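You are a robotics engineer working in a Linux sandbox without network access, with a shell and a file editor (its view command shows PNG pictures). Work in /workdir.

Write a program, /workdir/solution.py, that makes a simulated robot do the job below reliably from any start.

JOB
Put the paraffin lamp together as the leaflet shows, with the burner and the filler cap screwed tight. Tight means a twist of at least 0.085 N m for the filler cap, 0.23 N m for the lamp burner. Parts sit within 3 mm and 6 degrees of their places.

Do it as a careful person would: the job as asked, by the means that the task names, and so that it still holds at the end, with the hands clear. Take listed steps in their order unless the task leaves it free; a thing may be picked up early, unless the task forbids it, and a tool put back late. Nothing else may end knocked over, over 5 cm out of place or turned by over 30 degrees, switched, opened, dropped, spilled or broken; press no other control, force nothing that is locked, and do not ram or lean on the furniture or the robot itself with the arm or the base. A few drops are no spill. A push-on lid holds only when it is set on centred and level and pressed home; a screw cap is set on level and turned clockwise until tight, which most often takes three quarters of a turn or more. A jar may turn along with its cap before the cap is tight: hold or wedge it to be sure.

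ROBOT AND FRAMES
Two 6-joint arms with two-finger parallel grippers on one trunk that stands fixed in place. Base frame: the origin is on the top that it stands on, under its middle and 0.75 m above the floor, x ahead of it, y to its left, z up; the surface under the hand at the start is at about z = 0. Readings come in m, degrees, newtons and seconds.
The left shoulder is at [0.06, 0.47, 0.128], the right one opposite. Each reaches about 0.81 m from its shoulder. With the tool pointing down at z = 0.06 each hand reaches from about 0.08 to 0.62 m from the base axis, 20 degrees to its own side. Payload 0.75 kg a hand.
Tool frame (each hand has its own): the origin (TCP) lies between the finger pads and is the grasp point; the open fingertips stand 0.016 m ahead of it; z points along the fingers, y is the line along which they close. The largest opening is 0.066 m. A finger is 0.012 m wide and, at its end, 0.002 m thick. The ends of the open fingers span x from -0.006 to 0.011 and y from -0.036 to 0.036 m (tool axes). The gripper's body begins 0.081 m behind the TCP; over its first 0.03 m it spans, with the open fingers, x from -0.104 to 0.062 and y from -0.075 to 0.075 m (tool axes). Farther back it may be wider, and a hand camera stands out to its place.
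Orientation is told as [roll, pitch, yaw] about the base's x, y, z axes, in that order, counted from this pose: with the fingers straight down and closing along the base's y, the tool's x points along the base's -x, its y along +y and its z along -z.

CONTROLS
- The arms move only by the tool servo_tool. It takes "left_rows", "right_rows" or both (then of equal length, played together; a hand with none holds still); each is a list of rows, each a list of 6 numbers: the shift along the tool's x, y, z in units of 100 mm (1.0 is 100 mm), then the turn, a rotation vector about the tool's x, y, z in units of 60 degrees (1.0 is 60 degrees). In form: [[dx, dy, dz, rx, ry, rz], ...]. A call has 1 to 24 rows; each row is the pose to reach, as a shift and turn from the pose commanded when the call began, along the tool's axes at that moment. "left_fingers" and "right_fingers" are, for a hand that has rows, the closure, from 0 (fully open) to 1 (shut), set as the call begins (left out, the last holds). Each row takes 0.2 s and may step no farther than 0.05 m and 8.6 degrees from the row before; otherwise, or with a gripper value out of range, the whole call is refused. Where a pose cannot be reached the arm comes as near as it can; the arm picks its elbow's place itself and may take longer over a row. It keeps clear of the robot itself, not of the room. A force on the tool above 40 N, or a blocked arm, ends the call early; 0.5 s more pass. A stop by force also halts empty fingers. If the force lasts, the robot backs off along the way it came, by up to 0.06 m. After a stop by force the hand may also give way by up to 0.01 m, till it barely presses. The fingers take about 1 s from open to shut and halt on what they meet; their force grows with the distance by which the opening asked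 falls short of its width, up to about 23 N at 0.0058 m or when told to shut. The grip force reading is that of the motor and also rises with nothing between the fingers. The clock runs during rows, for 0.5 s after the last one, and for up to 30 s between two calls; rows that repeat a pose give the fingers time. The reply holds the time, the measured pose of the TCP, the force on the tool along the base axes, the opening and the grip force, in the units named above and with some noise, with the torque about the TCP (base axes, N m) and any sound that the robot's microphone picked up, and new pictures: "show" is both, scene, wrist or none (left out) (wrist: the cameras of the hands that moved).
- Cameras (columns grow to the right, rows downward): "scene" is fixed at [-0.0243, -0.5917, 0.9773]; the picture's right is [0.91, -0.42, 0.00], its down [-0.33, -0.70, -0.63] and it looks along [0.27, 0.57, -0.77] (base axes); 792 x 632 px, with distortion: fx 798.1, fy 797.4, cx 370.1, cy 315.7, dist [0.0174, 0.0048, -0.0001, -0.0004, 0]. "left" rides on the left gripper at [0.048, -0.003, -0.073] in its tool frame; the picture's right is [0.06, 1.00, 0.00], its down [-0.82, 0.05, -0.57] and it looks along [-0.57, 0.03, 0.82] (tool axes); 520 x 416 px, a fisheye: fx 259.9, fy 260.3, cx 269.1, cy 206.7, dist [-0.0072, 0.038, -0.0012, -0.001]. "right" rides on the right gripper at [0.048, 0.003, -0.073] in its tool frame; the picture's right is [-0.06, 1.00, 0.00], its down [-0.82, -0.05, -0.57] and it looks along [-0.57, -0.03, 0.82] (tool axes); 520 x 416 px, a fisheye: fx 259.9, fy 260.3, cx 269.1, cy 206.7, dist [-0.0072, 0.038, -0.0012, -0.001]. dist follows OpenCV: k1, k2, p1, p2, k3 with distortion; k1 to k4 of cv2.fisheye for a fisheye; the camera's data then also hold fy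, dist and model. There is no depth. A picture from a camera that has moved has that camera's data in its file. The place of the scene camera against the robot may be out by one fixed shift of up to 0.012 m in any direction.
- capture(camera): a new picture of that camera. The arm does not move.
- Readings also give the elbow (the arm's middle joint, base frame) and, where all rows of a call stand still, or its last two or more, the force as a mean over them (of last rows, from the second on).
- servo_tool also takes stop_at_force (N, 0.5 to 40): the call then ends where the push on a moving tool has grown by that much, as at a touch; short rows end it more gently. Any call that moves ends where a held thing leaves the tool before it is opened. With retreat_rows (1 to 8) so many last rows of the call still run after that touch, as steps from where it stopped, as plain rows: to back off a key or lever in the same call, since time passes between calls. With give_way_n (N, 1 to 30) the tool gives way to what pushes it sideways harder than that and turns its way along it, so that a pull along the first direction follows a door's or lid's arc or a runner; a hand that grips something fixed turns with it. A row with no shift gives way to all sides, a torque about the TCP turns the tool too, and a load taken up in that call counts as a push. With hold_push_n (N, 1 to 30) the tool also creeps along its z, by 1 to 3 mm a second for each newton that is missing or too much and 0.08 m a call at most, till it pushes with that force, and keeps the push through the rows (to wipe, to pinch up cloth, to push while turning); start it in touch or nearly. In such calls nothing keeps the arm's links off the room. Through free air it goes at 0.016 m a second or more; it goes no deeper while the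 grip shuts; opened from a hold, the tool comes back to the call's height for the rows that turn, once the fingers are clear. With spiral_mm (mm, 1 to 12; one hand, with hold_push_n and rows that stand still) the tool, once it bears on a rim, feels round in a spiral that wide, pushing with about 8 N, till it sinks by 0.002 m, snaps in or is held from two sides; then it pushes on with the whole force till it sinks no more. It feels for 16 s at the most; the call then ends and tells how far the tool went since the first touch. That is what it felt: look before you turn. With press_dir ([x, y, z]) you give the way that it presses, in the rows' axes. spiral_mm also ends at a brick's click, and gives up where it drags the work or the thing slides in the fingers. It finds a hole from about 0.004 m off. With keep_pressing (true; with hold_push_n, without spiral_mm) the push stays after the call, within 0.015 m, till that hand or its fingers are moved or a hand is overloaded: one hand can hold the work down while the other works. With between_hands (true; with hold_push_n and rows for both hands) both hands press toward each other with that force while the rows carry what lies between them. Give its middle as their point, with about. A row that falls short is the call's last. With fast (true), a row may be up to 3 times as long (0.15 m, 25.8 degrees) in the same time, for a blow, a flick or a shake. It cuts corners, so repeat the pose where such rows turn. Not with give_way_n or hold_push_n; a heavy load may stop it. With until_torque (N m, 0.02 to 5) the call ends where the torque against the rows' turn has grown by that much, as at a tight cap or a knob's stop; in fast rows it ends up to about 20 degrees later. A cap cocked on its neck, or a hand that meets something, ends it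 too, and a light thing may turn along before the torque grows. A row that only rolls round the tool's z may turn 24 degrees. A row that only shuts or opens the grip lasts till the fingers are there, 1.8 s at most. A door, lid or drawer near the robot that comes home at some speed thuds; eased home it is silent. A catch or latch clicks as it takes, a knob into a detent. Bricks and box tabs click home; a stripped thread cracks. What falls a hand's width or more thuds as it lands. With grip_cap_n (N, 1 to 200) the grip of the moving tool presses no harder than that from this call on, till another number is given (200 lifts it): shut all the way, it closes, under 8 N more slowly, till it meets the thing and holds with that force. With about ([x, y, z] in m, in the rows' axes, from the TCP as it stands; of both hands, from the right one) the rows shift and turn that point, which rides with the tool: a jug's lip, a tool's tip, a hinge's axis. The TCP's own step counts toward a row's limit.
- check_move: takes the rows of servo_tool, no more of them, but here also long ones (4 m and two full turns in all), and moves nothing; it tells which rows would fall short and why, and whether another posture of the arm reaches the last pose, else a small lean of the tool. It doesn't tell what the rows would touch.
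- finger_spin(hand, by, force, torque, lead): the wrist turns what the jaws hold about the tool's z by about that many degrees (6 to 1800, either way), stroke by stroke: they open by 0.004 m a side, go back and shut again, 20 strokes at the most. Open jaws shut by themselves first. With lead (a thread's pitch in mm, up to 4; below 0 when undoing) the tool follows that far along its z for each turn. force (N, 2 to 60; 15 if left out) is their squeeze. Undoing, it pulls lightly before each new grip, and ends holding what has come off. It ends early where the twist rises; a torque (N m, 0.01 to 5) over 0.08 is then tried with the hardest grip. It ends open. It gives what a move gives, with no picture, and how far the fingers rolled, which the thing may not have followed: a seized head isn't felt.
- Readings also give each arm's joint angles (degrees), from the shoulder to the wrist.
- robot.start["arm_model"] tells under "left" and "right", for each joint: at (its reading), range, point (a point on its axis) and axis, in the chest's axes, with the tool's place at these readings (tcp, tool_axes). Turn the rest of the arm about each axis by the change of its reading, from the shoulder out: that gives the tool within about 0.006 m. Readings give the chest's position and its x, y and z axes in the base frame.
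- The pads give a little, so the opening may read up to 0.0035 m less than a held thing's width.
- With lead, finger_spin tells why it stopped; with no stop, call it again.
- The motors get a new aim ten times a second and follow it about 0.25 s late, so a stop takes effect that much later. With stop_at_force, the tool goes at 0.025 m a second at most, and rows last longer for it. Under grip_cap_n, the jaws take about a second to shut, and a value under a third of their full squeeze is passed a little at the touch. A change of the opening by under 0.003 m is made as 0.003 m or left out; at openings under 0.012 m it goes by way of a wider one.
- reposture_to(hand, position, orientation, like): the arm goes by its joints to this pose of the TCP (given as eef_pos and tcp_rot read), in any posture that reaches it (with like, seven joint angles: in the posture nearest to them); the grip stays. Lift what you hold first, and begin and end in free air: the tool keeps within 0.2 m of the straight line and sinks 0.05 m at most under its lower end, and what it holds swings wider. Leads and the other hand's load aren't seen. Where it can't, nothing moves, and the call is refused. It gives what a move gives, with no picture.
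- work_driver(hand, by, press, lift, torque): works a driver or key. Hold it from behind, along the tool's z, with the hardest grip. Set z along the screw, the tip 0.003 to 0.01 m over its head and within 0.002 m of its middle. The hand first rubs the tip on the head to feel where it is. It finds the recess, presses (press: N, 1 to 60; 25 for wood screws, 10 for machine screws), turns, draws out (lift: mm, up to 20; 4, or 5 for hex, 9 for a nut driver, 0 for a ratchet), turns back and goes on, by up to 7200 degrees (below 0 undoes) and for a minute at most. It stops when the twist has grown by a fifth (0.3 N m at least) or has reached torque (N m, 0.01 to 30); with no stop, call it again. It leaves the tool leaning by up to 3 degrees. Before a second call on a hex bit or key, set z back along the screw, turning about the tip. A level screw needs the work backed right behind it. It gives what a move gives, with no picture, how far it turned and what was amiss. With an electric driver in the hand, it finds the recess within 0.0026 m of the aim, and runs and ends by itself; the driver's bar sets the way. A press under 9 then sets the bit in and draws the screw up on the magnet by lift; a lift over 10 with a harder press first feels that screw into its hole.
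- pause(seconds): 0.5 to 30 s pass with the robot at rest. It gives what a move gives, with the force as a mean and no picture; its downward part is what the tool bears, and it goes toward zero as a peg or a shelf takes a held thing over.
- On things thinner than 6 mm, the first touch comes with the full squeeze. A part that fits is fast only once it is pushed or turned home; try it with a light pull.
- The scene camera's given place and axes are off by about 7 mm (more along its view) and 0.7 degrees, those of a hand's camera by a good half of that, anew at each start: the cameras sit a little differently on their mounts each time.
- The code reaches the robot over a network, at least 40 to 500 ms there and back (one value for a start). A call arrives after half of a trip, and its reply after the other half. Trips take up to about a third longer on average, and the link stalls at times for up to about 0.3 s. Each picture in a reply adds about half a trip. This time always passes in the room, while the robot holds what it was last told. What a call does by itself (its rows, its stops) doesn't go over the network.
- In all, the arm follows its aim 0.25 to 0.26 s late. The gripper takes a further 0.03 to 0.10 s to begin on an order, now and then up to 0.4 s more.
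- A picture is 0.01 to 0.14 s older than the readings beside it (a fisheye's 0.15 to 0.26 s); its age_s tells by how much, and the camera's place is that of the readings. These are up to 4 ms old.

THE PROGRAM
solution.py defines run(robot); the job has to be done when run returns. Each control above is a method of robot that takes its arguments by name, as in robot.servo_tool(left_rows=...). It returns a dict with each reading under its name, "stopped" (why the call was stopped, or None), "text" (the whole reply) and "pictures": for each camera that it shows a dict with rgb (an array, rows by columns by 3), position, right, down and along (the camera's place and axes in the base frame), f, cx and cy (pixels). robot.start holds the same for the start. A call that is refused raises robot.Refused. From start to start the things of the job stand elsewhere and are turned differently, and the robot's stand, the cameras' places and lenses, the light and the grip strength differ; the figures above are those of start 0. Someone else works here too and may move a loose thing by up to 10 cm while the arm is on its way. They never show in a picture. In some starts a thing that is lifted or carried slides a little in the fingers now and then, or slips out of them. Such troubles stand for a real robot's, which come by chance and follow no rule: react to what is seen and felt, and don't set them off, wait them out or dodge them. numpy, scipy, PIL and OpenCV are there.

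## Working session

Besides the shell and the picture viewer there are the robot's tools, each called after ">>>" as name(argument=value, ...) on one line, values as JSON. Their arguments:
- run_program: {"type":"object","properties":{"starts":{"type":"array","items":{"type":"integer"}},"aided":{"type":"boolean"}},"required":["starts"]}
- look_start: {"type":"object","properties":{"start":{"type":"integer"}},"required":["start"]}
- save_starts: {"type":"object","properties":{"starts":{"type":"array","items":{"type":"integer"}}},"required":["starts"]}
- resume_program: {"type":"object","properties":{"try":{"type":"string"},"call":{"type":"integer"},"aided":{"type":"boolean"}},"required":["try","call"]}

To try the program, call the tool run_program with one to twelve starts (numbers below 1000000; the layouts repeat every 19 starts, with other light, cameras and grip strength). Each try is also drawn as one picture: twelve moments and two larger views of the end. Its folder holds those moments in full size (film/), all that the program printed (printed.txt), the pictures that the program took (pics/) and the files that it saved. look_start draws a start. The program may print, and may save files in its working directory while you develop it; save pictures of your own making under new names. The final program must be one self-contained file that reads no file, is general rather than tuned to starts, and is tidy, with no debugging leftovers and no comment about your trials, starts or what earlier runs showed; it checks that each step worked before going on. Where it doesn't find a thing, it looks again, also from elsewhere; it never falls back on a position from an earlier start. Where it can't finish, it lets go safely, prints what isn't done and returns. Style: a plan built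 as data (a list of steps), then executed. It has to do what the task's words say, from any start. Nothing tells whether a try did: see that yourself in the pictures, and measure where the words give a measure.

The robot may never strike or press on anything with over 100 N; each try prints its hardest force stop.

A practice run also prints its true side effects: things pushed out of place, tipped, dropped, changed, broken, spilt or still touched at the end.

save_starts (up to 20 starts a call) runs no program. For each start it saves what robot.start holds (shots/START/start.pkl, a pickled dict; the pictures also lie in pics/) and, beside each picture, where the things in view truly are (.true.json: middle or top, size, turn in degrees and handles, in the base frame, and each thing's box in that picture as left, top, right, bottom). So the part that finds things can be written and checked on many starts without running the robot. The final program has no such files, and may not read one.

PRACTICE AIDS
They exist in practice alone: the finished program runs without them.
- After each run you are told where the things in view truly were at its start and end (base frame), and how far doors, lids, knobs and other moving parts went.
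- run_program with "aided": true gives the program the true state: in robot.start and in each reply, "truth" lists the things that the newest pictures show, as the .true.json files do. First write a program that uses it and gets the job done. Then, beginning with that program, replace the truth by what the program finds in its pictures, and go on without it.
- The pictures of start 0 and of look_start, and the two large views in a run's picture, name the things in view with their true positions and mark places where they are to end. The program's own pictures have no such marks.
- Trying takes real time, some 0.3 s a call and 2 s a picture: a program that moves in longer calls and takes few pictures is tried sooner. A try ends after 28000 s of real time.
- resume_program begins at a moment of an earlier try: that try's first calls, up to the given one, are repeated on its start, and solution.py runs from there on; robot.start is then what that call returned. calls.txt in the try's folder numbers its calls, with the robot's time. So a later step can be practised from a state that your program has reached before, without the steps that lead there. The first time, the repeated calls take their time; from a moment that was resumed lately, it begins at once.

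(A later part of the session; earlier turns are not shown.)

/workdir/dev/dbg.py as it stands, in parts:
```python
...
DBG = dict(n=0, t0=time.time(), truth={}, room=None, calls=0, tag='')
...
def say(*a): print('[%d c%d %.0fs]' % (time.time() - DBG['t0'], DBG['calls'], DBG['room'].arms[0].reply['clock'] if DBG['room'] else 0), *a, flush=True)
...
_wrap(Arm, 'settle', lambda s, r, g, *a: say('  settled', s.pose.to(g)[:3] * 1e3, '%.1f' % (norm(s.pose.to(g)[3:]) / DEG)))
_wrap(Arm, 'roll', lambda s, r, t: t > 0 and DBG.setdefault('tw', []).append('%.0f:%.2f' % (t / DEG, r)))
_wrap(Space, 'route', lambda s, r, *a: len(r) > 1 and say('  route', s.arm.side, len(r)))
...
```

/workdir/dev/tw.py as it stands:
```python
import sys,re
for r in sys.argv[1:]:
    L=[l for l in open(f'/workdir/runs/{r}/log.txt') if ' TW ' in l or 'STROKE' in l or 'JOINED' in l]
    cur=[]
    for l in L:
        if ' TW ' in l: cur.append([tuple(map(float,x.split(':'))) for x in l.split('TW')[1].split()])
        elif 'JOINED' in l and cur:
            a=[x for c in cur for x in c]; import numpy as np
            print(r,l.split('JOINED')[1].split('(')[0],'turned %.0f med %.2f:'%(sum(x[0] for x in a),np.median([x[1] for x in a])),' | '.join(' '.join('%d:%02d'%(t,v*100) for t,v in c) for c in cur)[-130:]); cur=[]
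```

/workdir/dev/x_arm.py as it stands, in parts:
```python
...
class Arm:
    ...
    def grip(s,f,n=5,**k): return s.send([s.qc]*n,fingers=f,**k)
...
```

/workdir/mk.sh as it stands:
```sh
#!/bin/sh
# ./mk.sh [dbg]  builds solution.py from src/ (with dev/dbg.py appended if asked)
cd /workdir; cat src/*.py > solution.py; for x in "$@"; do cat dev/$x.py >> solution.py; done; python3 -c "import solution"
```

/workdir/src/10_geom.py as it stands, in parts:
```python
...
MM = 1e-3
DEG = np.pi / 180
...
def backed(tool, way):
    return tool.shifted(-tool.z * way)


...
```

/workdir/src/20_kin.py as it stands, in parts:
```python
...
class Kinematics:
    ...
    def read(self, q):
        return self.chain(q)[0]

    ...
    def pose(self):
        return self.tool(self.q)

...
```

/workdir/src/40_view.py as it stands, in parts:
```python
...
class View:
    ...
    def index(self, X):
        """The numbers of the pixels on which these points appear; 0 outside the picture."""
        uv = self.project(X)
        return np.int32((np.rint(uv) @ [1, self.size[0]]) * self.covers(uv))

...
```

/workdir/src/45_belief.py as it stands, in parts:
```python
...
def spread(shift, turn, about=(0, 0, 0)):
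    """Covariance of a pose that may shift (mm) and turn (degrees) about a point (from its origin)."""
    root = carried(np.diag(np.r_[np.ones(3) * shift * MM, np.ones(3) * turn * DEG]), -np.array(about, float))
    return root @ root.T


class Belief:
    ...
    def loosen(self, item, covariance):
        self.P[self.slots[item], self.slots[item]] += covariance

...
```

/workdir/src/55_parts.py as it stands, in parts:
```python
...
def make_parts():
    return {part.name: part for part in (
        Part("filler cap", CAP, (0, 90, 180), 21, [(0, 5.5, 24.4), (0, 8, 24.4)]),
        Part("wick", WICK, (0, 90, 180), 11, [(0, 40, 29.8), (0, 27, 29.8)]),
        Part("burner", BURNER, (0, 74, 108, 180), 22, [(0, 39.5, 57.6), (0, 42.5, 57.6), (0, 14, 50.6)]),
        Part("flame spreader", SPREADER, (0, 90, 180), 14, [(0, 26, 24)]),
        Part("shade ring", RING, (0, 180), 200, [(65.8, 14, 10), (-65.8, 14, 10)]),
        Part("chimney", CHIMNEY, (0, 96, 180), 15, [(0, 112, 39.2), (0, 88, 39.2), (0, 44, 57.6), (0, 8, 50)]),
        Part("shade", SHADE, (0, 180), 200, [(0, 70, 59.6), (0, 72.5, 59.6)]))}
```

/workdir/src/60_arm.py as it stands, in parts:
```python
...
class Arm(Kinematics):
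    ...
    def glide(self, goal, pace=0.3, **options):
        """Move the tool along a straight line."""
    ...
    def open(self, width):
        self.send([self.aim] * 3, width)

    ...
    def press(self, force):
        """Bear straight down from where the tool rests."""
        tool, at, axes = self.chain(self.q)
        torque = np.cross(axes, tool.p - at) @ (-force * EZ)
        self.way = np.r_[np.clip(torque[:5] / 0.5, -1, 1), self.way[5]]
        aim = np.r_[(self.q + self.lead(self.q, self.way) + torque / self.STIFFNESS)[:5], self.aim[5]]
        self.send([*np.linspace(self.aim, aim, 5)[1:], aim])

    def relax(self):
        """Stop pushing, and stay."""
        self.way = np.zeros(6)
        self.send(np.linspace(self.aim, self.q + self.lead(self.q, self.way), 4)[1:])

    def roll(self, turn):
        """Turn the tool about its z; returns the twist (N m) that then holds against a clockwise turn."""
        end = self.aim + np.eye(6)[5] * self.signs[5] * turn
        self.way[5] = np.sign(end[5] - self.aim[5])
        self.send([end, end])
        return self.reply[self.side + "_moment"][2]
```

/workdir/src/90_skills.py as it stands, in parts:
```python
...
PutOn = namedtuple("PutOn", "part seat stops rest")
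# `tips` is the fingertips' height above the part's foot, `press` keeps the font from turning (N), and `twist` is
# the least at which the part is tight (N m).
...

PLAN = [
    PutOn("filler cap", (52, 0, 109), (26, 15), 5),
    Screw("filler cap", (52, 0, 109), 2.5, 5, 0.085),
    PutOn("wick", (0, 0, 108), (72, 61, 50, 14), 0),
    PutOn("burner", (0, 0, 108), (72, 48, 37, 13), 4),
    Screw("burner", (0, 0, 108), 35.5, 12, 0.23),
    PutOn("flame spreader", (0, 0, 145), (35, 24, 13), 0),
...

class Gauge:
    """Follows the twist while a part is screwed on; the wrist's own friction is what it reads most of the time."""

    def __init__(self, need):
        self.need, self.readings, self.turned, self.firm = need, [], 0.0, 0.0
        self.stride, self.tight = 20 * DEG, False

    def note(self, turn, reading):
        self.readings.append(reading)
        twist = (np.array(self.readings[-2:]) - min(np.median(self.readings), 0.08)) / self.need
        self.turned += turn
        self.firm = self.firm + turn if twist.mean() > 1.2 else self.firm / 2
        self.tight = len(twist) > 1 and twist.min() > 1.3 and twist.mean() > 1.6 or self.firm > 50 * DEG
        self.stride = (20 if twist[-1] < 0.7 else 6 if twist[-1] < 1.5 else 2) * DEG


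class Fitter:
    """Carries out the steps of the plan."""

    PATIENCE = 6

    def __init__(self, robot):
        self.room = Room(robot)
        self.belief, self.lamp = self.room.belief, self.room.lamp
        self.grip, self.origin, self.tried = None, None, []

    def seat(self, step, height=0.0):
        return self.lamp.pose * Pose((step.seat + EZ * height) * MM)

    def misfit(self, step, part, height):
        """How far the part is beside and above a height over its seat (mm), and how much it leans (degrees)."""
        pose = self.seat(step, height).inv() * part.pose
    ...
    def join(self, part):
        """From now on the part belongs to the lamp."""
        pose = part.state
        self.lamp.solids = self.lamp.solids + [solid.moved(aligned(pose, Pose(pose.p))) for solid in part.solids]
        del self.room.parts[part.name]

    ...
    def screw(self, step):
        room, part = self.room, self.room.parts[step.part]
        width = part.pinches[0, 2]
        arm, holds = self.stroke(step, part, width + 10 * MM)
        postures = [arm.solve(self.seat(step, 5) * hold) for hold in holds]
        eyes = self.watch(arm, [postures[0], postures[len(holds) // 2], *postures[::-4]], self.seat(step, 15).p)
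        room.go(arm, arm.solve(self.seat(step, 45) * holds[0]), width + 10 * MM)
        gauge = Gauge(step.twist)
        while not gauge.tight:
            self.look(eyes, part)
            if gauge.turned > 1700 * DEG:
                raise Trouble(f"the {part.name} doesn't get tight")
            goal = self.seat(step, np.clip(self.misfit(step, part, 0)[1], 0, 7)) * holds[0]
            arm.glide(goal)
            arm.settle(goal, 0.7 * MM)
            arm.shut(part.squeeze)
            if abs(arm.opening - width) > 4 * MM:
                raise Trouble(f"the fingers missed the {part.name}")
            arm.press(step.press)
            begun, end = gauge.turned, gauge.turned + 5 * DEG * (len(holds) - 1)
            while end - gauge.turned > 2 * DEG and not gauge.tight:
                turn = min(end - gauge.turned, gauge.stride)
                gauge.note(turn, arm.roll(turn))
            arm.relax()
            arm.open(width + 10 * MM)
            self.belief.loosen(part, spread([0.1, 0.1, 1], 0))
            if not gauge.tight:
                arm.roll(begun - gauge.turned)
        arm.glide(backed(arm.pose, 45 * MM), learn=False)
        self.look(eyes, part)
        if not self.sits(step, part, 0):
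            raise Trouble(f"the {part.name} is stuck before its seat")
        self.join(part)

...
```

```bash
cd /workdir && python3 dev/tw.py 021_start0 021_start1 021_start6 023_start2 023_start4 023_start7 025_start5 025_start12 025_start3 2>&1 | cut -c1-150; for s in 12 13; do grep -m1 -A62 STROKE runs/028_start$s/log.txt | grep "misfit\|see font\|see fill" | sed 's/terr//; s/filler cap/cap/; s/^\[[0-9]* c[0-9]* [0-9]*s\]//; s/  */ /g; s/\[ /[/g; s/tilt.*yaw//; s/sup//; s/moved//' | paste - - - | cut -c1-190; done
```

```text
021_start0  filler cap  turned 714 med 0.04:  20:05 20:05 20:03 20:06 10:04 | 20:06 20:04 20:08 20:01 10:03 | 20:04 20:06 20:07 20:03 10:04 | 20:02 20
021_start0  burner  turned 820 med 0.08: :09 20:07 10:12 | 20:09 20:06 20:02 20:11 20:06 20:10 20:03 20:08 20:10 20:10 20:06 20:11 10:08 | 20:08 20:09
021_start1  filler cap  turned 740 med 0.05: 02 10:05 | 20:06 20:07 20:04 20:00 10:05 | 20:10 6:07 20:01 20:08 20:05 4:06 | 20:05 20:04 20:04 20:05 10
021_start1  burner  turned 832 med 0.07: 9 20:05 20:09 10:07 | 20:07 20:12 20:08 20:08 20:07 20:09 20:07 20:04 20:07 20:05 20:07 20:11 10:07 | 20:06 2
021_start6  filler cap  turned 784 med 0.06: 0:06 20:03 20:07 10:05 | 20:05 20:07 20:04 20:03 10:09 | 20:05 20:05 20:03 20:07 10:01 | 20:21 2:15 6:16 
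021_start6  burner  turned 890 med 0.08:  20:10 20:05 20:08 20:09 20:09 20:09 20:06 20:10 20:09 20:07 20:09 10:09 | 20:05 20:11 20:04 20:09 20:11 20:2
023_start2  filler cap  turned 740 med 0.05: 12 6:12 4:05 | 20:05 20:03 20:04 20:03 10:07 | 20:03 20:03 20:05 20:05 10:03 | 20:07 20:05 20:10 20:04 10
023_start2  burner  turned 724 med 0.09: 0:09 20:10 20:08 20:13 20:10 20:08 20:07 20:03 10:09 | 20:06 20:09 20:06 20:09 20:07 20:09 20:09 20:05 20:08 
023_start4  filler cap  turned 740 med 0.05:  20:03 10:05 | 20:05 20:02 20:06 20:05 10:08 | 20:03 20:08 20:02 20:08 10:01 | 20:05 20:07 20:04 20:04 10
023_start4  burner  turned 784 med 0.10: :12 20:09 20:11 20:09 10:10 | 20:10 20:08 20:10 20:07 20:07 20:08 20:09 20:07 20:13 20:13 20:11 20:09 10:08 |
023_start7  filler cap  turned 742 med 0.04: :01 20:03 20:00 10:06 | 20:01 20:09 20:04 20:01 10:05 | 20:04 20:06 20:07 20:07 10:03 | 20:04 20:00 20:04
023_start7  burner  turned 1008 med 0.07: 07 20:09 20:10 20:09 20:04 20:00 10:06 | 20:10 20:05 20:10 20:12 20:11 20:11 20:15 20:06 20:05 20:05 20:08 2
025_start5  filler cap  turned 742 med 0.04: :03 20:02 20:08 10:04 | 20:09 20:01 20:05 20:05 10:04 | 20:-2 20:05 20:04 20:03 10:04 | 20:05 20:05 20:09
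025_start5  burner  turned 824 med 0.08: :09 20:05 10:11 | 20:04 20:08 20:07 20:04 20:10 20:08 20:07 20:13 20:09 20:12 20:04 20:09 10:07 | 20:09 20:05
025_start12  filler cap  turned 788 med 0.06: 4:06 | 20:02 20:14 6:14 6:12 6:18 2:14 6:10 20:14 4:10 | 20:06 20:06 20:00 20:04 10:12 | 6:12 6:20 2:13 
025_start3  filler cap  turned 734 med 0.05: 5 20:05 10:06 | 20:06 20:04 20:03 20:04 10:03 | 20:02 20:04 20:05 20:05 10:05 | 20:00 20:07 20:03 20:10 6
 see font #0  0.60  [-0.1 -0. -0.1] 0.2 [-0.2 0.6 0.6]  -90.0	 see cap #10  0.52  [-0.2 0.1 -0. ] 0.8 [-0.7 0.3 1.6]  46.0	 misfit at 0 [0.4 4.6 1.7] [0.4 0. ]
 see font #0  0.53  [0.1 -0.2 -0. ] 0.1 [-0.2 0.2 0.6]  -90.0	 see cap #11  0.47  [0.4 -0.1 -0.6] 0.3 [-0.3 -0.1 1. ]  -29.0	 misfit at 0 [0.6 4. 1.8] [0.5 0.3]
 see font #0  0.50  [0.1 0.4 0. ] 0.0 [-0. 0.7 0.7]  -90.0	 see cap #12  0.55  [-0.1 0.2 -0.2] 0.6 [-0.4 0.5 1.8]  -119.0	 misfit at 0 [0.4 3.8 2.1] [0.3 0.3]
 see font #0  0.50  [-0.2 0.2 0. ] 0.0 [-0.2 0.8 0.7]  -90.0	 see cap #13  0.48  [-0.2 -0. -0.4] 0.3 [-0.8 0.7 1.4]  151.0	 misfit at 0 [0.3 3.3 2.3] [0.3 0.2]
 see font #0  0.49  [0.1 -0.1 -0. ] 0.0 [-0.1 0.7 0.7]  -90.0	 see cap #14  0.50  [0.3 -0.2 -0.6] 0.6 [-0.6 0.4 1.7]  61.0	 misfit at 0 [0.6 2.7 2.9] [0.5 0.4]
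 see font #0  0.50  [0. 0.4 0. ] 0.0 [-0.1 1.1 0.7]  -90.0	 see cap #15  0.50  [0. -0.1 -0.7] 0.4 [-0.6 0.7 1.1]  -29.0	 misfit at 0 [0.7 2. 3.3] [0.6 0.4]
 see font #0  0.52  [-0.2 0.1 0. ] 0.1 [0.6 0.2 0.7]  -91.0	 see cap #16  0.52  [-0.2 -0.2 -0.7] 0.4 [-0.1 -0.3 1.3]  -118.0	 misfit at 0 [0.8 1.3 3.4] [0.7 0.3]
 see font #0  0.63  [-0.2 -0.1 -0. ] 0.1 [0.4 0.1 0.7]  -91.0	 see cap #17  0.49  [-0.5 0.1 -0.2] 0.7 [-0.7 -0.2 1.2]  -160.0	 misfit at 0 [0.7 1.1 3.7] [0.7 -0. ]
 see font #0  0.56  [-0.4 -0.8 -0.3] 0.1 [0.4 -0.7 0.4]  -91.0	 see font #0  0.56  [-0.1 -0.1 -0. ] 0.1 [0.4 -0.7 0.4]  -91.0	
 see font #0  0.60  [0.3 -0.1 -0. ] 0.1 [-0.4 0.7 -0.8]  -90.0	 see cap #11  0.46  [-0.2 0.6 0. ] 0.5 [-0.8 0.7 0.3]  -93.0	 misfit at 0 [0.1 4.8 1.3] [-0. 0.1]
 see font #0  0.52  [-0.1 -0.2 -0. ] 0.1 [-0.6 0.5 -0.8]  -90.0	 see cap #12  0.54  [0.4 -0.3 -0.8] 1.0 [-0.7 0.2 -0.5]  180.0	 misfit at 0 [0.4 4. 2. ] [0.3 0.3]
 see font #0  0.51  [-0.3 -0. 0. ] 0.1 [-0.8 0.5 -0.8]  -90.0	 see cap #13  0.50  [-0.3 0.1 -0.5] 0.5 [-1.2 0.4 0. ]  90.0	 misfit at 0 [0.3 3.5 2.4] [0.2 0.1]
 see font #0  0.51  [0.1 0. 0. ] 0.1 [-0.7 0.5 -0.8]  -90.0	 see cap #14  0.50  [0.3 -0.1 -0.6] 0.0 [-0.9 0.2 -0.6]  1.0	 misfit at 0 [0.5 2.9 2.5] [0.4 0.3]
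 see font #0  0.49  [0.2 -0.1 -0.1] 0.0 [-0.4 0.4 -0.9]  -90.0	 see cap #15  0.54  [-0.1 -0.1 -0.6] 0.4 [-0.8 0.1 -0.2]  -89.0	 misfit at 0 [0.5 2.3 2.9] [0.4 0.2]
 see font #0  0.50  [-0. 0.3 0. ] 0.1 [-0.4 0.7 -0.9]  -90.0	 see cap #16  0.51  [-0. 0. -0.5] 0.1 [-0.7 0.5 -0.7]  -179.0	 misfit at 0 [0.4 1.8 2.9] [0.4 0.1]
 see font #0  0.50  [-0.3 -0. 0. ] 0.0 [-0.6 0.7 -0.9]  -90.0	 see cap #17  0.56  [0.2 -0.1 -0.6] 0.1 [-0.9 0.4 -0.3]  91.0	 misfit at 0 [0.6 1.2 2.9] [0.4 0.4]
 see font #0  0.51  [0.2 0.2 -0. ] 0.1 [-0.5 0.9 -0.9]  -90.0	 see cap #18  0.57  [0.1 -0.1 -0.4] 0.1 [-0.7 0.5 -0.7]  1.0	 misfit at 0 [0.6 0.8 2.9] [0.5 0.4]
 see font #0  0.51  [-0.1 0. -0. ] 0.0 [-0.6 0.9 -0.9]  -90.0	 see cap #19  0.56  [-0.2 0.1 -0.5] 0.1 [-1. 0.6 -0.2]  -87.0	 misfit at 0 [0.5 0.3 2.9] [0.4 0.3]
 see font #0  0.59  [0.1 -0. -0. ] 0.0 [-0.5 0.8 -0.9]  -90.0	 see cap #20  0.53  [0.1 -0.1 -0. ] 0.3 [-0.7 0.5 -0.2]  -89.0	 misfit at 0 [0.6 0.3 2.6] [0.5 0.3]
```

```bash
cd /workdir && cat dev/calls.py; grep " TW " runs/028_start12/log.txt | head -7 | cut -c1-60; python3 dev/calls.py 028_start12 136 166 | cut -c1-200
```

```text
"""python3 dev/calls.py RUN from to [side]: readings of some calls"""
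import sys,pickle,numpy as np
np.set_printoptions(precision=1,suppress=True,linewidth=200)
f=open('/workdir/runs/%s/replies.pkl'%sys.argv[1],'rb'); pickle.load(f)
for i in range(1,int(sys.argv[3])+1):
    n,k,r=pickle.load(f)
    if i>=int(sys.argv[2]) and n!='capture':
        s=sys.argv[4] if len(sys.argv)>4 else k.get('hand') or ('left' if 'left_rows' in k else 'right')
        if isinstance(r,str): print(i,n,r); continue
        print(i,n[:5],s[0],len(k.get(s+'_rows',[])),k.get(s+'_fingers') is not None and round(k[s+'_fingers'],2) or '','p',np.array(r[s+'_eef_pos'])*1e3,'F',np.array(r[s+'_ft_force']),'M',r[s+'_moment'],'op %.1f'%(r[s+'_opening']*1e3),r[s+'_gripper_force'])
[180 c100 229s]   TW 20:0.09 20:0.07 20:0.08 20:0.13 10:0.09
[194 c113 247s]   TW 20:0.01 20:0.03 20:0.04 20:0.04 10:0.06
[208 c129 268s]   TW 20:0.03 20:0.06 20:0.07 20:0.05 10:0.02
[222 c143 287s]   TW 20:0.05 20:0.06 20:0.03 20:0.03 10:0.04
[238 c161 310s]   TW 20:0.02 20:0.17 6:0.12 6:0.14 6:0.15 6:
[253 c176 329s]   TW 20:0.05 20:0.02 20:0.06 20:0.05 10:0.08
[265 c187 345s]   TW 20:0.05 20:0.21 2:0.20
136 servo l 7 1.0 p [286.9 -10.8 145.9] F [ 5.6 -8.1 -1.2] M [0.22, 0.12, -0.03] op 23.7 19.2
137 servo l 5  p [286.9 -10.9 145.5] F [-5.7 10.4  4.5] M [-0.29, -0.11, 0.02] op 23.7 19.9
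138 servo l 4  p [286.9 -10.9 145.4] F [-3.4  6.7  7.6] M [-0.12, -0.24, 0.05] op 23.7 19.4
139 servo l 4  p [286.9 -10.8 145.2] F [-3.1  6.7  6.3] M [-0.19, -0.24, 0.06] op 23.7 19.7
140 servo l 4  p [286.8 -10.5 143.6] F [  5.8 -13.1  17.6] M [0.25, -0.02, 0.03] op 23.5 18.9
141 servo l 4  p [286.9 -10.5 143.4] F [ 5.6 -8.8 14.4] M [0.19, 0.01, 0.03] op 23.5 18.3
142 servo l 3  p [286.9 -10.4 143.3] F [-0.3  0.5  7.2] M [-0.19, -0.29, 0.04] op 23.5 18.1
143 servo l 3  p [286.9 -10.4 143.5] F [  6.8 -14.5   7.1] M [0.29, 0.06, -0.07] op 23.5 17.9
144 servo l 3 0.48 p [286.7 -10.2 140.9] F [  6.7 -12.6   3.3] M [0.18, 0.09, -0.01] op 34.5 0.1
145 servo l 13  p [286.7  -9.6 141.6] F [ 0.   0.  -1.1] M [0.01, -0.01, -0.02] op 34.5 0.0
148 servo l 2  p [286.8 -10.3 144.6] F [-6.7 14.5 -3.7] M [0.06, -0.06, 0.04] op 34.5 0.0
149 servo l 7 1.0 p [286.9 -10.7 144.2] F [-8.2 15.2 -1.2] M [-0.21, -0.18, 0.07] op 23.5 19.2
150 servo l 5  p [287.  -10.9 144.1] F [ 1.4 -3.7 13. ] M [-0.03, -0.05, -0.02] op 23.5 18.6
151 servo l 4  p [286.5 -10.3 140.4] F [-1.2 -1.3  9.7] M [-0.16, -0.09, 0.02] op 23.5 16.5
152 servo l 4  p [286.6 -10.2 140.1] F [-0.6  0.9  8. ] M [-0.33, -0.08, 0.17] op 23.5 17.1
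153 servo l 2  p [286.6 -10.2 140.1] F [-0.4  0.2  8. ] M [-0.25, -0.03, 0.12] op 23.5 16.3
154 servo l 2  p [286.7 -10.2 140.1] F [ 2.  -5.1 10.9] M [-0.15, 0.08, 0.14] op 23.5 16.7
155 servo l 2  p [286.7 -10.2 140.1] F [ 1.4 -3.2  7.9] M [-0.25, 0.05, 0.15] op 23.5 16.5
156 servo l 2  p [286.6 -10.2 140.1] F [-3.4  5.6  3.9] M [-0.34, 0.0, 0.19] op 23.5 16.9
157 servo l 2  p [286.6 -10.2 140.1] F [ 2.1 -5.8 11.8] M [0.1, 0.27, 0.19] op 23.5 16.6
158 servo l 2  p [286.6 -10.2 140.1] F [ 2.5 -6.1 10.7] M [0.08, 0.21, 0.17] op 23.5 16.5
159 servo l 2  p [286.6 -10.1 140.1] F [-4.3  5.7  3.2] M [-0.33, -0.19, 0.11] op 23.5 16.6
160 servo l 4  p [286.7 -10.2 140.1] F [ 2.4 -5.3 10.9] M [-0.16, -0.02, 0.12] op 23.5 16.5
161 servo l 3  p [286.7 -10.1 140.3] F [  7.5 -16.2   9.1] M [0.36, 0.22, -0.04] op 23.5 16.8
162 servo l 3 0.48 p [286.6  -9.6 140.3] F [-0.2  0.2 -1. ] M [-0.15, -0.15, 0.04] op 34.5 0.0
163 servo l 13  p [287.6  -8.4 143. ] F [-2.9  7.4 -3.4] M [-0.12, -0.09, 0.02] op 34.5 0.1
166 servo l 3  p [286.  -10.7 143.6] F [-7.  16.7 -5.2] M [-0.23, -0.07, 0.02] op 34.5 0.0
```

```bash
cd /workdir && python3 - <<'E'
def sub(f,a,b,c=1):
    s=open(f).read(); assert s.count(a)>=1,(f,a); open(f,'w').write(s.replace(a,b,c))
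def between(f,a,b,new):
    s=open(f).read(); i=s.index(a); j=s.index(b,i); open(f,'w').write(s[:i]+new+s[j:])
f='src/90_skills.py'
between(f,"# `tips` is","PLAN = [",'''# `tips` is the fingertips' height above the part's foot, and `sink` how far they may slide down before they could
# rub on the font. `press` keeps the font from turning (N), and `twist` is the least at which the part is tight (N m).
Screw = namedtuple("Screw", "part seat tips sink press twist")

''')
sub(f,"(52, 0, 109), 2.5, 5, 0.085)","(52, 0, 109), 5, 3.5, 5, 0.085)")
sub(f,"(0, 0, 108), 35.5, 12, 0.23)","(0, 0, 108), 39, 12, 12, 0.23)")
between(f,"class Gauge:","class Fitter:",'''class Gauge:
    """Follows the twist while a part is screwed on; the wrist's own friction is what it reads most of the time.

    The part counts as tight once the twist has risen, and then rises again at once in a fresh grip.
    """

    def __init__(self, step):
        self.step, self.readings, self.turned, self.tight = step, [], 0.0, False
        self.twist = 0.0

    def stroke(self, arm, span):
        """Turn the gripped part by up to this angle; returns how far the hand has turned."""
        fresh, turned, firm, lowest = self.twist > 1, 0.0, [], arm.pose.p[2] - self.step.sink * MM
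        arm.press(self.step.press)
        while span - turned > 2 * DEG:
            wary = self.twist > 1.2 or fresh and turned < 9 * DEG
            turn = min(span - turned, (3 if wary else 6 if self.twist > 0.7 else 20) * DEG)
            self.readings.append(arm.roll(turn))
            self.twist = (self.readings[-1] - min(np.median(self.readings), 0.08)) / self.step.twist
            turned, firm = turned + turn, firm + [self.twist] if self.twist > 1.1 else []
            if arm.pose.p[2] < lowest:
                break
            if len(firm) > 1 and sum(firm) > 3.2 + 0.8 * fresh:
                self.tight = fresh and turned < 25 * DEG
                break
        arm.relax()
        self.turned += turned
        return turned


''')
sub(f,"gauge = Gauge(step.twist)","gauge = Gauge(step)")
between(f,"            arm.press(step.press)\n            begun","        arm.glide(backed(arm.pose, 45 * MM), learn=False)\n        self.look",'''            turned = gauge.stroke(arm, 5 * DEG * (len(holds) - 1))
            arm.open(width + 10 * MM)
            self.belief.loosen(part, spread([0.1, 0.1, 1], 0))
            if not gauge.tight:
                arm.roll(-turned)
''')
sub('src/55_parts.py',"[(0, 39.5, 57.6), (0, 42.5, 57.6), (0, 14, 50.6)]","[(0, 42.5, 57.6), (0, 45, 57.6), (0, 14, 50.6)]")
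f='dev/dbg.py'
sub(f,"lambda s, r, t: t > 0 and DBG.setdefault('tw', []).append('%.0f:%.2f' % (t / DEG, r)))","lambda s, r, t: t > 0 and DBG.setdefault('tw', []).append('%.0f:%.2f:%.1f' % (t / DEG, r, (s.pose.p[2] - DBG['z0']) * 1e3)))\n_wrap(Arm, 'press', None, lambda s, f: DBG.update(z0=s.pose.p[2]))")
s=open('dev/tw.py').read().replace("' '.join('%d:%02d'%(t,v*100) for t,v in c) for c in cur)[-130:]","' '.join('%d:%02d'%(x[0],x[1]*100) for x in c) for c in cur)[-100:],'sink',' '.join('%.0f'%-c[-1][-1] for c in cur)"); open('dev/tw.py','w').write(s)
E
./mk.sh dbg
```

```text
(no output)
```

>>> run_program(starts=[12,10,16,8], aided=true)

```text
start 12: the program ran to its end; ended at 1456 s after 880 calls; force stops 0; side effects: none; picture: runs/029_start12/film.png
truly, at the start (base frame, m): round wick middle [0.127, -0.071, 0.015], turned 89.0 degrees; flame spreader middle [0.323, -0.093, 0.03], turned 156.0 degrees; shade ring middle [0.442, -0.173, 0.026], turned 72.0 degrees; lamp chimney middle [0.141, 0.264, 0.067], turned 131.0 degrees; opal lamp shade middle [0.344, 0.291, 0.052], turned -180.0 degrees; filler cap middle [0.415, 0.104, 0.019], turned 16.0 degrees; lamp burner middle [0.151, -0.24, 0.032], turned 105.0 degrees; lamp font middle [0.29, 0.04, 0.095], turned -90.0 degrees; lamp board middle [0.32, 0.04, 0.012], turned -90.0 degrees; khaki shorts middle [0.341, -0.474, 0.034], its own corners (two of the hem, then the upper outer ends) [[0.351, -0.428, 0.001], [0.222, -0.437, 0.001], [0.223, -0.541, 0.006], [0.371, -0.567, 0.002]], the middle of its top edge [0.265, -0.494, 0.001], 18% lying open; paraffin lamp leaflet middle [0.615, 0.295, 0.133], turned -87.0 degrees
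truly, at the end (base frame, m): flame spreader middle [0.286, 0.044, 0.175], turned 153.0 degrees; shade ring middle [0.287, 0.043, 0.168], turned 134.0 degrees; lamp chimney middle [0.287, 0.043, 0.221], turned 145.0 degrees; opal lamp shade middle [0.286, 0.043, 0.213], turned 129.0 degrees; filler cap middle [0.285, -0.008, 0.128], turned 73.0 degrees; lamp burner middle [0.286, 0.043, 0.145], turned -17.0 degrees; khaki shorts middle [0.341, -0.474, 0.034], its own corners (two of the hem, then the upper outer ends) [[0.351, -0.428, 0.001], [0.222, -0.437, 0.001], [0.223, -0.541, 0.006], [0.371, -0.567, 0.002]], the middle of its top edge [0.265, -0.494, 0.001], 18% lying open
The lamp is put together.

[1043 c880 1456s] END mem 592 cpu 71

start 10: the program ran to its end; ended at 1296 s after 712 calls; force stops 0; side effects: none; picture: runs/029_start10/film.png
truly, at the start (base frame, m): round wick middle [0.141, 0.236, 0.027], turned 33.0 degrees; flame spreader middle [0.418, 0.105, 0.03], turned 151.0 degrees; shade ring middle [0.42, -0.2, 0.026], turned -12.0 degrees; lamp chimney middle [0.594, 0.002, 0.026], turned 77.0 degrees; opal lamp shade middle [0.351, 0.348, 0.052], turned 178.0 degrees; filler cap middle [0.178, 0.181, 0.019], turned -117.0 degrees; lamp burner middle [0.151, 0.055, 0.032], turned 101.0 degrees; khaki shorts middle [0.341, -0.424, 0.034], its own corners (two of the hem, then the upper outer ends) [[0.351, -0.378, 0.001], [0.222, -0.387, 0.001], [0.223, -0.491, 0.006], [0.371, -0.517, 0.002]], the middle of its top edge [0.265, -0.444, 0.001], 18% lying open; paraffin lamp leaflet middle [0.599, 0.375, 0.133], turned -86.0 degrees; lamp font middle [0.29, 0.09, 0.095], turned -90.0 degrees; lamp board middle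 [0.32, 0.09, 0.012], turned -90.0 degrees
truly, at the end (base frame, m): shade ring middle [0.289, 0.09, 0.168], turned 74.0 degrees; lamp chimney middle [0.289, 0.092, 0.221], turned 124.0 degrees; opal lamp shade middle [0.288, 0.092, 0.213], turned 147.0 degrees; filler cap middle [0.288, 0.039, 0.128], turned 148.0 degrees; khaki shorts middle [0.341, -0.424, 0.034], its own corners (two of the hem, then the upper outer ends) [[0.351, -0.378, 0.001], [0.222, -0.387, 0.001], [0.223, -0.491, 0.006], [0.371, -0.517, 0.002]], the middle of its top edge [0.265, -0.444, 0.001], 18% lying open; paraffin lamp leaflet middle [0.599, 0.375, 0.133], turned -86.0 degrees
The lamp is put together.

[919 c712 1296s] END mem 580 cpu 76

start 16: the program ran to its end; ended at 1335 s after 690 calls; force stops 0; side effects: none; picture: runs/029_start16/film.png
truly, at the start (base frame, m): round wick middle [0.125, 0.16, 0.015], turned -88.0 degrees; flame spreader middle [0.412, -0.089, 0.03], turned 27.0 degrees; shade ring middle [0.433, -0.231, 0.026], turned 116.0 degrees; lamp chimney middle [0.357, 0.199, 0.079], turned 89.0 degrees; opal lamp shade middle [0.35, 0.402, 0.052], turned -93.0 degrees; filler cap middle [0.418, 0.277, 0.019], turned -155.0 degrees; lamp burner middle [0.268, -0.259, 0.037], turned 149.0 degrees; lamp font middle [0.29, 0.04, 0.095], turned -90.0 degrees; lamp board middle [0.32, 0.04, 0.012], turned -90.0 degrees; paraffin lamp leaflet middle [0.627, 0.288, 0.133], turned -91.0 degrees
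truly, at the end (base frame, m): shade ring middle [0.287, 0.043, 0.168], turned -166.0 degrees; lamp chimney middle [0.287, 0.042, 0.221], turned 71.0 degrees; opal lamp shade middle [0.287, 0.041, 0.213], turned -125.0 degrees; filler cap middle [0.286, -0.009, 0.128], turned -147.0 degrees; lamp burner middle [0.288, 0.044, 0.145], turned 164.0 degrees; khaki shorts middle [0.341, -0.473, 0.034], its own corners (two of the hem, then the upper outer ends) [[0.351, -0.428, 0.001], [0.222, -0.437, 0.001], [0.223, -0.541, 0.006], [0.371, -0.567, 0.002]], the middle of its top edge [0.265, -0.494, 0.001], 18% lying open
The lamp is put together.

[946 c690 1335s] END mem 590 cpu 70

start 8: the program ran to its end; ended at 1431 s after 709 calls; force stops 0; side effects: none; picture: runs/029_start8/film.png
truly, at the start (base frame, m): round wick middle [0.191, 0.243, 0.039], turned 69.0 degrees; flame spreader middle [0.224, -0.27, 0.03], turned -42.0 degrees; shade ring middle [0.466, -0.267, 0.026], turned 142.0 degrees; lamp chimney middle [0.428, 0.112, 0.079], turned -139.0 degrees; opal lamp shade middle [0.353, 0.324, 0.052], turned -95.0 degrees; filler cap middle [0.256, 0.191, 0.019], turned -167.0 degrees; lamp burner middle [0.488, -0.09, 0.032], turned 22.0 degrees; lamp font middle [0.29, 0.04, 0.095], turned -90.0 degrees; lamp board middle [0.32, 0.04, 0.012], turned -90.0 degrees; paraffin lamp leaflet middle [0.627, 0.317, 0.133], turned -80.0 degrees
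truly, at the end (base frame, m): shade ring middle [0.289, 0.042, 0.168], turned -143.0 degrees; lamp chimney middle [0.288, 0.041, 0.221], turned -158.0 degrees; opal lamp shade middle [0.291, 0.043, 0.213], turned -142.0 degrees; filler cap middle [0.287, -0.01, 0.128], turned 151.0 degrees; lamp burner middle [0.29, 0.041, 0.145], turned 78.0 degrees; khaki shorts middle [0.341, -0.473, 0.034], its own corners (two of the hem, then the upper outer ends) [[0.351, -0.428, 0.001], [0.222, -0.437, 0.001], [0.223, -0.541, 0.006], [0.371, -0.567, 0.002]], the middle of its top edge [0.265, -0.494, 0.001], 18% lying open
The lamp is put together.

[984 c709 1431s] END mem 589 cpu 69
```

```bash
cd /workdir; python3 dev/tw.py 029_start12 029_start10 029_start16 029_start8 | cut -c1-260
```

```text
029_start12  filler cap  turned 844 med 0.06: :22 | 3:00 3:07 3:00 20:31 | 3:12 3:16 | 3:10 3:05 | 20:22 | 3:10 3:12 3:-8 | 20:27 | 3:20 3:17 3:19 sink 2 4 2 5 4 5 8 3 5 4 5 5 4 4 4 2 4 5 4 4 4 5 4 4 2
029_start12  burner  turned 845 med 0.08: 20:08 20:08 20:06 20:09 20:08 20:09 20:08 10:06 | 20:10 20:05 20:09 20:42 3:42 3:46 | 3:38 3:46 3:53 sink 3 5 5 4 3
029_start10  filler cap  turned 814 med 0.04:  20:02 10:03 | 20:10 6:12 6:16 3:19 3:18 | 3:20 3:11 3:18 3:15 3:13 6:13 6:03 20:21 | 3:20 3:19 3:14 sink 3 2 2 3 2 2 1 1 2 4 2
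029_start10  burner  turned 735 med 0.09: 10:09 | 20:03 20:10 20:11 20:10 20:09 20:06 20:11 20:10 20:07 20:05 20:39 3:46 3:45 | 3:33 3:47 3:72 sink 4 5 5 4
029_start16  filler cap  turned 800 med 0.06:  3:19 | 3:15 3:08 3:10 20:13 | 6:15 6:13 6:11 6:18 3:22 | 3:17 3:17 3:09 20:18 3:19 | 3:20 3:19 3:22 sink 1 2 3 1 3 4 1 4 3 5 3 4 1
029_start16  burner  turned 732 med 0.08: 0:11 10:05 | 20:10 20:06 20:03 20:06 20:10 20:12 20:05 20:06 20:09 20:22 20:45 3:44 3:44 | 3:48 3:68 sink 5 2 5 3
029_start8  filler cap  turned 930 med 0.06: :10 20:20 | 3:21 3:09 3:09 20:17 | 3:19 3:12 3:26 3:19 3:08 20:12 | 6:12 6:09 20:20 | 3:21 3:22 3:16 sink 5 2 2 4 3 4 4 3 4 4 4 4 4 5 4 6 2
029_start8  burner  turned 749 med 0.09: :08 10:10 | 20:11 20:11 20:13 20:10 20:07 20:09 20:10 20:10 20:07 20:08 20:22 20:46 3:47 | 3:49 3:68 sink 6 6 7 6
```

```bash
cd /workdir && for s in 12 8; do grep " TW " runs/029_start$s/log.txt | head -13 | sed 's/^\[[0-9]* //' | cut -c1-140; echo; done; grep -n "STROKE" runs/029_start12/log.txt | head -1; sed -n 76,92p runs/029_start12/calls.txt | cut -c1-100; cat dev/rp.py
```

```text
c96 219s]   TW 20:0.06:-0.8 20:0.06:-1.0 20:0.07:-1.2 20:0.07:-2.0 10:0.02:-2.1
c106 233s]   TW 20:0.04:-3.6
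c120 250s]   TW 20:0.11:-0.9 20:0.10:-1.1 20:0.11:-2.1 20:0.05:-2.4 10:0.05:-2.4
c129 262s]   TW 20:0.04:-4.6
c145 280s]   TW 20:0.04:-4.4
c154 292s]   TW 20:0.04:-5.2
c170 311s]   TW 20:0.04:-7.7
c188 333s]   TW 20:0.06:-2.8 20:0.08:-2.9 20:0.07:-3.2 20:0.07:-3.4 10:0.09:-3.4
c203 352s]   TW 20:0.02:-5.1
c217 369s]   TW 20:0.08:-2.0 20:0.04:-2.4 20:0.03:-3.1 20:0.04:-3.2 10:0.03:-3.7
c228 384s]   TW 20:0.08:-4.7
c239 398s]   TW 20:0.13:-5.1
c250 412s]   TW 6:0.04:-3.0 20:0.05:-4.3

c89 253s]   TW 20:0.04:-1.1 20:0.01:-5.3
c103 273s]   TW 20:0.02:-0.6 20:0.07:-0.9 20:0.02:-1.0 20:0.06:-1.5 10:0.06:-2.0
c118 296s]   TW 20:0.08:-0.6 20:0.05:-0.9 20:0.03:-1.2 20:0.06:-1.4 10:0.05:-1.5
c130 315s]   TW 20:0.05:-0.6 20:0.02:-1.7 20:-0.03:-3.4 20:0.05:-4.5
c144 336s]   TW 20:0.04:-1.1 20:0.06:-1.5 20:0.06:-2.0 20:0.05:-2.4 10:0.05:-2.6
c158 358s]   TW 20:0.07:-1.4 20:0.06:-1.7 20:0.05:-1.8 20:0.03:-4.0
c170 376s]   TW 20:0.06:-1.4 20:0.02:-1.9 20:0.01:-4.0
c184 397s]   TW 20:0.03:-1.2 20:0.01:-2.5 20:-0.01:-3.2 20:0.05:-3.3 10:0.02:-3.4
c196 416s]   TW 20:0.03:-1.6 20:0.06:-2.0 20:0.03:-2.0 20:0.03:-3.7
c209 435s]   TW 20:0.04:-1.0 20:0.10:-2.5 20:0.16:-3.0 3:0.21:-3.2 3:0.24:-3.5
c225 457s]   TW 3:0.17:-1.1 3:0.10:-2.9 3:0.17:-3.4 3:0.13:-3.8
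c235 470s]   TW 6:0.15:-3.3 6:0.12:-3.9
c247 486s]   TW 6:0.23:-1.6 3:0.13:-2.0 6:0.10:-2.8 20:0.20:-4.3

41:[153 c74 181s] STROKE left 90
76 188.4 s servo_tool
77 192.5 s servo_tool
78 196.1 s servo_tool
79 196.2 s capture
80 196.3 s capture
81 200.3 s servo_tool
82 201.3 s servo_tool
83 202.3 s servo_tool
84 203.3 s servo_tool
85 204.3 s servo_tool
86 205.4 s servo_tool
87 206.4 s servo_tool
88 207.4 s servo_tool
89 209.7 s servo_tool
90 211.3 s servo_tool
91 212.7 s servo_tool
92 214.0 s servo_tool
"""Offline replay: from rp import *; replay(run folder, n calls, hook)"""
from nl import *
import nl, os
exec(compile(open('/workdir/dev/dbg.py').read(),'dbg','exec'), nl.__dict__)
from nl import *
class Done(BaseException): pass
class Dead:
    class Refused(Exception): pass
    start=None
    def __getattr__(s,n): raise Done
def replay(run,n=10**6,overlays=False):
    os.makedirs('/workdir/tmp/rp',exist_ok=True); os.chdir('/workdir/tmp/rp')
    nl.REPLAY=('/workdir/runs/'+run,n)
    if not overlays: nl._save=lambda *a:0; 
    f=None
    try:
        f=nl.Fitter(nl._Spy(Dead())); f.run()
    except Done: pass
    os.chdir('/workdir'); return f
```

```bash
cd /workdir && python3 - <<'E'
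def sub(f,a,b,c=1):
    s=open(f).read(); assert s.count(a)>=1,(f,a); open(f,'w').write(s.replace(a,b,c))
def between(f,a,b,new):
    s=open(f).read(); i=s.index(a); j=s.index(b,i); open(f,'w').write(s[:i]+new+s[j:])
f='src/90_skills.py'
sub(f,"(52, 0, 109), 5, 3.5, 5, 0.085)","(52, 0, 109), 6, 4, 4, 0.085)")
between(f,"    def __init__(self, step):\n        self.step, self.readings","class Fitter:",'''    def __init__(self, step):
        self.step, self.press, self.readings = step, step.press, []
        self.turned, self.twist, self.tight = 0.0, 0.0, False

    def stroke(self, arm, span, height):
        """Turn the part, gripped at this height, by up to an angle; returns how far the hand has turned."""
        step, fresh, turned, firm, sunk = self.step, self.twist > 1, 0.0, [], 0.0
        arm.press(self.press)
        while span - turned > 2 * DEG and sunk < step.sink:
            stride = 2 if self.twist > 1.1 else 4 if fresh and turned < 10 * DEG else 6 if self.twist > 0.7 else 20
            turn = min(span - turned, stride * DEG)
            self.readings.append(arm.roll(turn))
            self.twist = (self.readings[-1] - min(np.median(self.readings), 0.08)) / step.twist
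            turned, sunk = turned + turn, (height - arm.pose.p[2]) / MM
            firm = firm + [self.twist] if self.twist > 1.1 and sunk < step.sink else []
            if len(firm) > 1 and sum(firm) > 3.2:
                self.tight = fresh and turned < 25 * DEG
                break
        arm.relax()
        self.press = np.clip(self.press + (sunk < step.sink / 2) - (sunk > step.sink), step.press - 3, step.press + 1)
        self.turned += turned
        return turned


''')
sub(f,"gauge.stroke(arm, 5 * DEG * (len(holds) - 1))","gauge.stroke(arm, 5 * DEG * (len(holds) - 1), goal.p[2])")
sub('dev/dbg.py',"lambda s, f: DBG.update(z0=s.pose.p[2]))","lambda s, f: (DBG.update(z0=s.pose.p[2]), say('  press', f)))")
E
./mk.sh dbg
```

```text
(no output)
```

>>> run_program(starts=[9,11,14,15], aided=true)

```text
start 9: the program ran to its end; ended at 1453 s after 676 calls; force stops 0; side effects: none; picture: runs/030_start9/film.png
truly, at the start (base frame, m): round wick middle [0.145, 0.191, 0.027], turned 18.0 degrees; flame spreader middle [0.425, -0.309, 0.03], turned -114.0 degrees; shade ring middle [0.448, -0.174, 0.026], turned 48.0 degrees; lamp chimney middle [0.234, 0.293, 0.079], turned -37.0 degrees; opal lamp shade middle [0.39, 0.246, 0.052], turned -80.0 degrees; filler cap middle [0.4, 0.08, 0.019], turned 113.0 degrees; lamp burner middle [0.242, -0.297, 0.037], turned -2.0 degrees; lamp font middle [0.29, 0.04, 0.095], turned -90.0 degrees; lamp board middle [0.32, 0.04, 0.012], turned -90.0 degrees; khaki shorts middle [0.341, -0.473, 0.034], its own corners (two of the hem, then the upper outer ends) [[0.351, -0.428, 0.001], [0.222, -0.437, 0.001], [0.223, -0.541, 0.006], [0.371, -0.567, 0.002]], the middle of its top edge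 [0.265, -0.494, 0.001], 18% lying open; paraffin lamp leaflet middle [0.602, 0.307, 0.133], turned -85.0 degrees
truly, at the end (base frame, m): shade ring middle [0.285, 0.043, 0.168], turned 116.0 degrees; lamp chimney middle [0.284, 0.043, 0.221], turned -107.0 degrees; opal lamp shade middle [0.285, 0.042, 0.213], turned -88.0 degrees; filler cap middle [0.282, -0.009, 0.128], turned 139.0 degrees; lamp burner middle [0.285, 0.042, 0.145], turned 8.0 degrees; khaki shorts middle [0.341, -0.473, 0.034], its own corners (two of the hem, then the upper outer ends) [[0.351, -0.428, 0.001], [0.222, -0.437, 0.001], [0.223, -0.541, 0.006], [0.371, -0.567, 0.002]], the middle of its top edge [0.265, -0.494, 0.001], 18% lying open; paraffin lamp leaflet middle [0.602, 0.307, 0.133], turned -85.0 degrees
chimney: the left arm stopped: stopped in row 8 (left hand): the held thing left the tool; the commanded pose is now the measured one
The lamp is put together.

[969 c676 1453s] END mem 602 cpu 77

start 11: the program ran to its end; ended at 1349 s after 731 calls; force stops 0; side effects: none; picture: runs/030_start11/film.png
truly, at the start (base frame, m): round wick middle [0.227, 0.393, 0.039], turned -29.0 degrees; flame spreader middle [0.286, -0.272, 0.03], turned 39.0 degrees; shade ring middle [0.412, -0.267, 0.026], turned 77.0 degrees; lamp chimney middle [0.388, 0.225, 0.079], turned -165.0 degrees; opal lamp shade middle [0.261, 0.267, 0.052], turned -77.0 degrees; filler cap middle [0.186, 0.136, 0.019], turned 24.0 degrees; lamp burner middle [0.177, -0.132, 0.037], turned -111.0 degrees; lamp font middle [0.29, 0.04, 0.095], turned -90.0 degrees; lamp board middle [0.32, 0.04, 0.012], turned -90.0 degrees; paraffin lamp leaflet middle [0.591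, 0.298, 0.133], turned -90.0 degrees
truly, at the end (base frame, m): shade ring middle [0.286, 0.042, 0.168], turned 135.0 degrees; lamp chimney middle [0.286, 0.042, 0.221], turned 165.0 degrees; opal lamp shade middle [0.285, 0.042, 0.213], turned -73.0 degrees; filler cap middle [0.283, -0.01, 0.128], turned 37.0 degrees; lamp burner middle [0.285, 0.042, 0.145], turned -104.0 degrees; khaki shorts middle [0.341, -0.473, 0.034], its own corners (two of the hem, then the upper outer ends) [[0.351, -0.428, 0.001], [0.222, -0.437, 0.001], [0.223, -0.541, 0.006], [0.371, -0.567, 0.002]], the middle of its top edge [0.265, -0.494, 0.001], 18% lying open; paraffin lamp leaflet middle [0.591, 0.298, 0.133], turned -90.0 degrees
The lamp is put together.

[929 c731 1349s] END mem 589 cpu 67

start 14: the program ran to its end; ended at 1275 s after 684 calls; force stops 0; side effects: none; picture: runs/030_start14/film.png
truly, at the start (base frame, m): round wick middle [0.191, 0.381, 0.039], turned 119.0 degrees; flame spreader middle [0.416, -0.264, 0.03], turned 15.0 degrees; shade ring middle [0.411, -0.101, 0.026], turned 134.0 degrees; lamp chimney middle [0.24, 0.274, 0.079], turned 36.0 degrees; opal lamp shade middle [0.38, 0.36, 0.052], turned -90.0 degrees; filler cap middle [0.177, 0.055, 0.019], turned 174.0 degrees; lamp burner middle [0.227, -0.07, 0.037], turned 29.0 degrees; lamp font middle [0.29, 0.09, 0.095], turned -90.0 degrees; khaki shorts middle [0.341, -0.424, 0.034], its own corners (two of the hem, then the upper outer ends) [[0.351, -0.378, 0.001], [0.222, -0.387, 0.001], [0.223, -0.491, 0.006], [0.371, -0.517, 0.002]], the middle of its top edge [0.265, -0.444, 0.001], 18% lying open; lamp board middle [0.32, 0.09, 0.012], turned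 -90.0 degrees; paraffin lamp leaflet middle [0.614, 0.371, 0.133], turned -85.0 degrees
truly, at the end (base frame, m): shade ring middle [0.29, 0.09, 0.168], turned -169.0 degrees; lamp chimney middle [0.289, 0.091, 0.221], turned 31.0 degrees; opal lamp shade middle [0.29, 0.09, 0.213], turned -131.0 degrees; filler cap middle [0.288, 0.039, 0.128], turned -132.0 degrees; lamp burner middle [0.29, 0.09, 0.145], turned 34.0 degrees; khaki shorts middle [0.341, -0.424, 0.034], its own corners (two of the hem, then the upper outer ends) [[0.351, -0.378, 0.001], [0.222, -0.387, 0.001], [0.223, -0.491, 0.006], [0.371, -0.517, 0.002]], the middle of its top edge [0.265, -0.444, 0.001], 18% lying open; paraffin lamp leaflet middle [0.614, 0.371, 0.133], turned -85.0 degrees
filler cap: the filler cap isn't where it should be
The lamp is put together.

[878 c684 1275s] END mem 584 cpu 79

start 15: the program ran to its end; ended at 1277 s after 631 calls; force stops 0; side effects: none; picture: runs/030_start15/film.png
truly, at the start (base frame, m): round wick middle [0.333, -0.059, 0.039], turned 60.0 degrees; flame spreader middle [0.187, -0.028, 0.03], turned 55.0 degrees; shade ring middle [0.459, -0.086, 0.026], turned -87.0 degrees; lamp chimney middle [0.385, 0.225, 0.079], turned -90.0 degrees; opal lamp shade middle [0.377, 0.454, 0.052], turned -43.0 degrees; filler cap middle [0.246, 0.388, 0.019], turned 113.0 degrees; lamp burner middle [0.154, 0.223, 0.032], turned -163.0 degrees; khaki shorts middle [0.341, -0.424, 0.034], its own corners (two of the hem, then the upper outer ends) [[0.351, -0.378, 0.001], [0.222, -0.387, 0.001], [0.223, -0.491, 0.006], [0.371, -0.517, 0.002]], the middle of its top edge [0.265, -0.444, 0.001], 18% lying open;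 paraffin lamp leaflet middle [0.608, 0.35, 0.133], turned -83.0 degrees; lamp font middle [0.29, 0.09, 0.095], turned -90.0 degrees; lamp board middle [0.32, 0.09, 0.012], turned -90.0 degrees
truly, at the end (base frame, m): shade ring middle [0.29, 0.09, 0.168], turned -34.0 degrees; lamp chimney middle [0.289, 0.091, 0.221], turned -106.0 degrees; opal lamp shade middle [0.288, 0.091, 0.213], turned -103.0 degrees; filler cap middle [0.289, 0.039, 0.128], turned 55.0 degrees; khaki shorts middle [0.341, -0.424, 0.034], its own corners (two of the hem, then the upper outer ends) [[0.351, -0.378, 0.001], [0.222, -0.387, 0.001], [0.223, -0.491, 0.006], [0.371, -0.517, 0.002]], the middle of its top edge [0.265, -0.444, 0.001], 18% lying open; paraffin lamp leaflet middle [0.608, 0.35, 0.133], turned -83.0 degrees
The lamp is put together.

[871 c631 1277s] END mem 592 cpu 67
```

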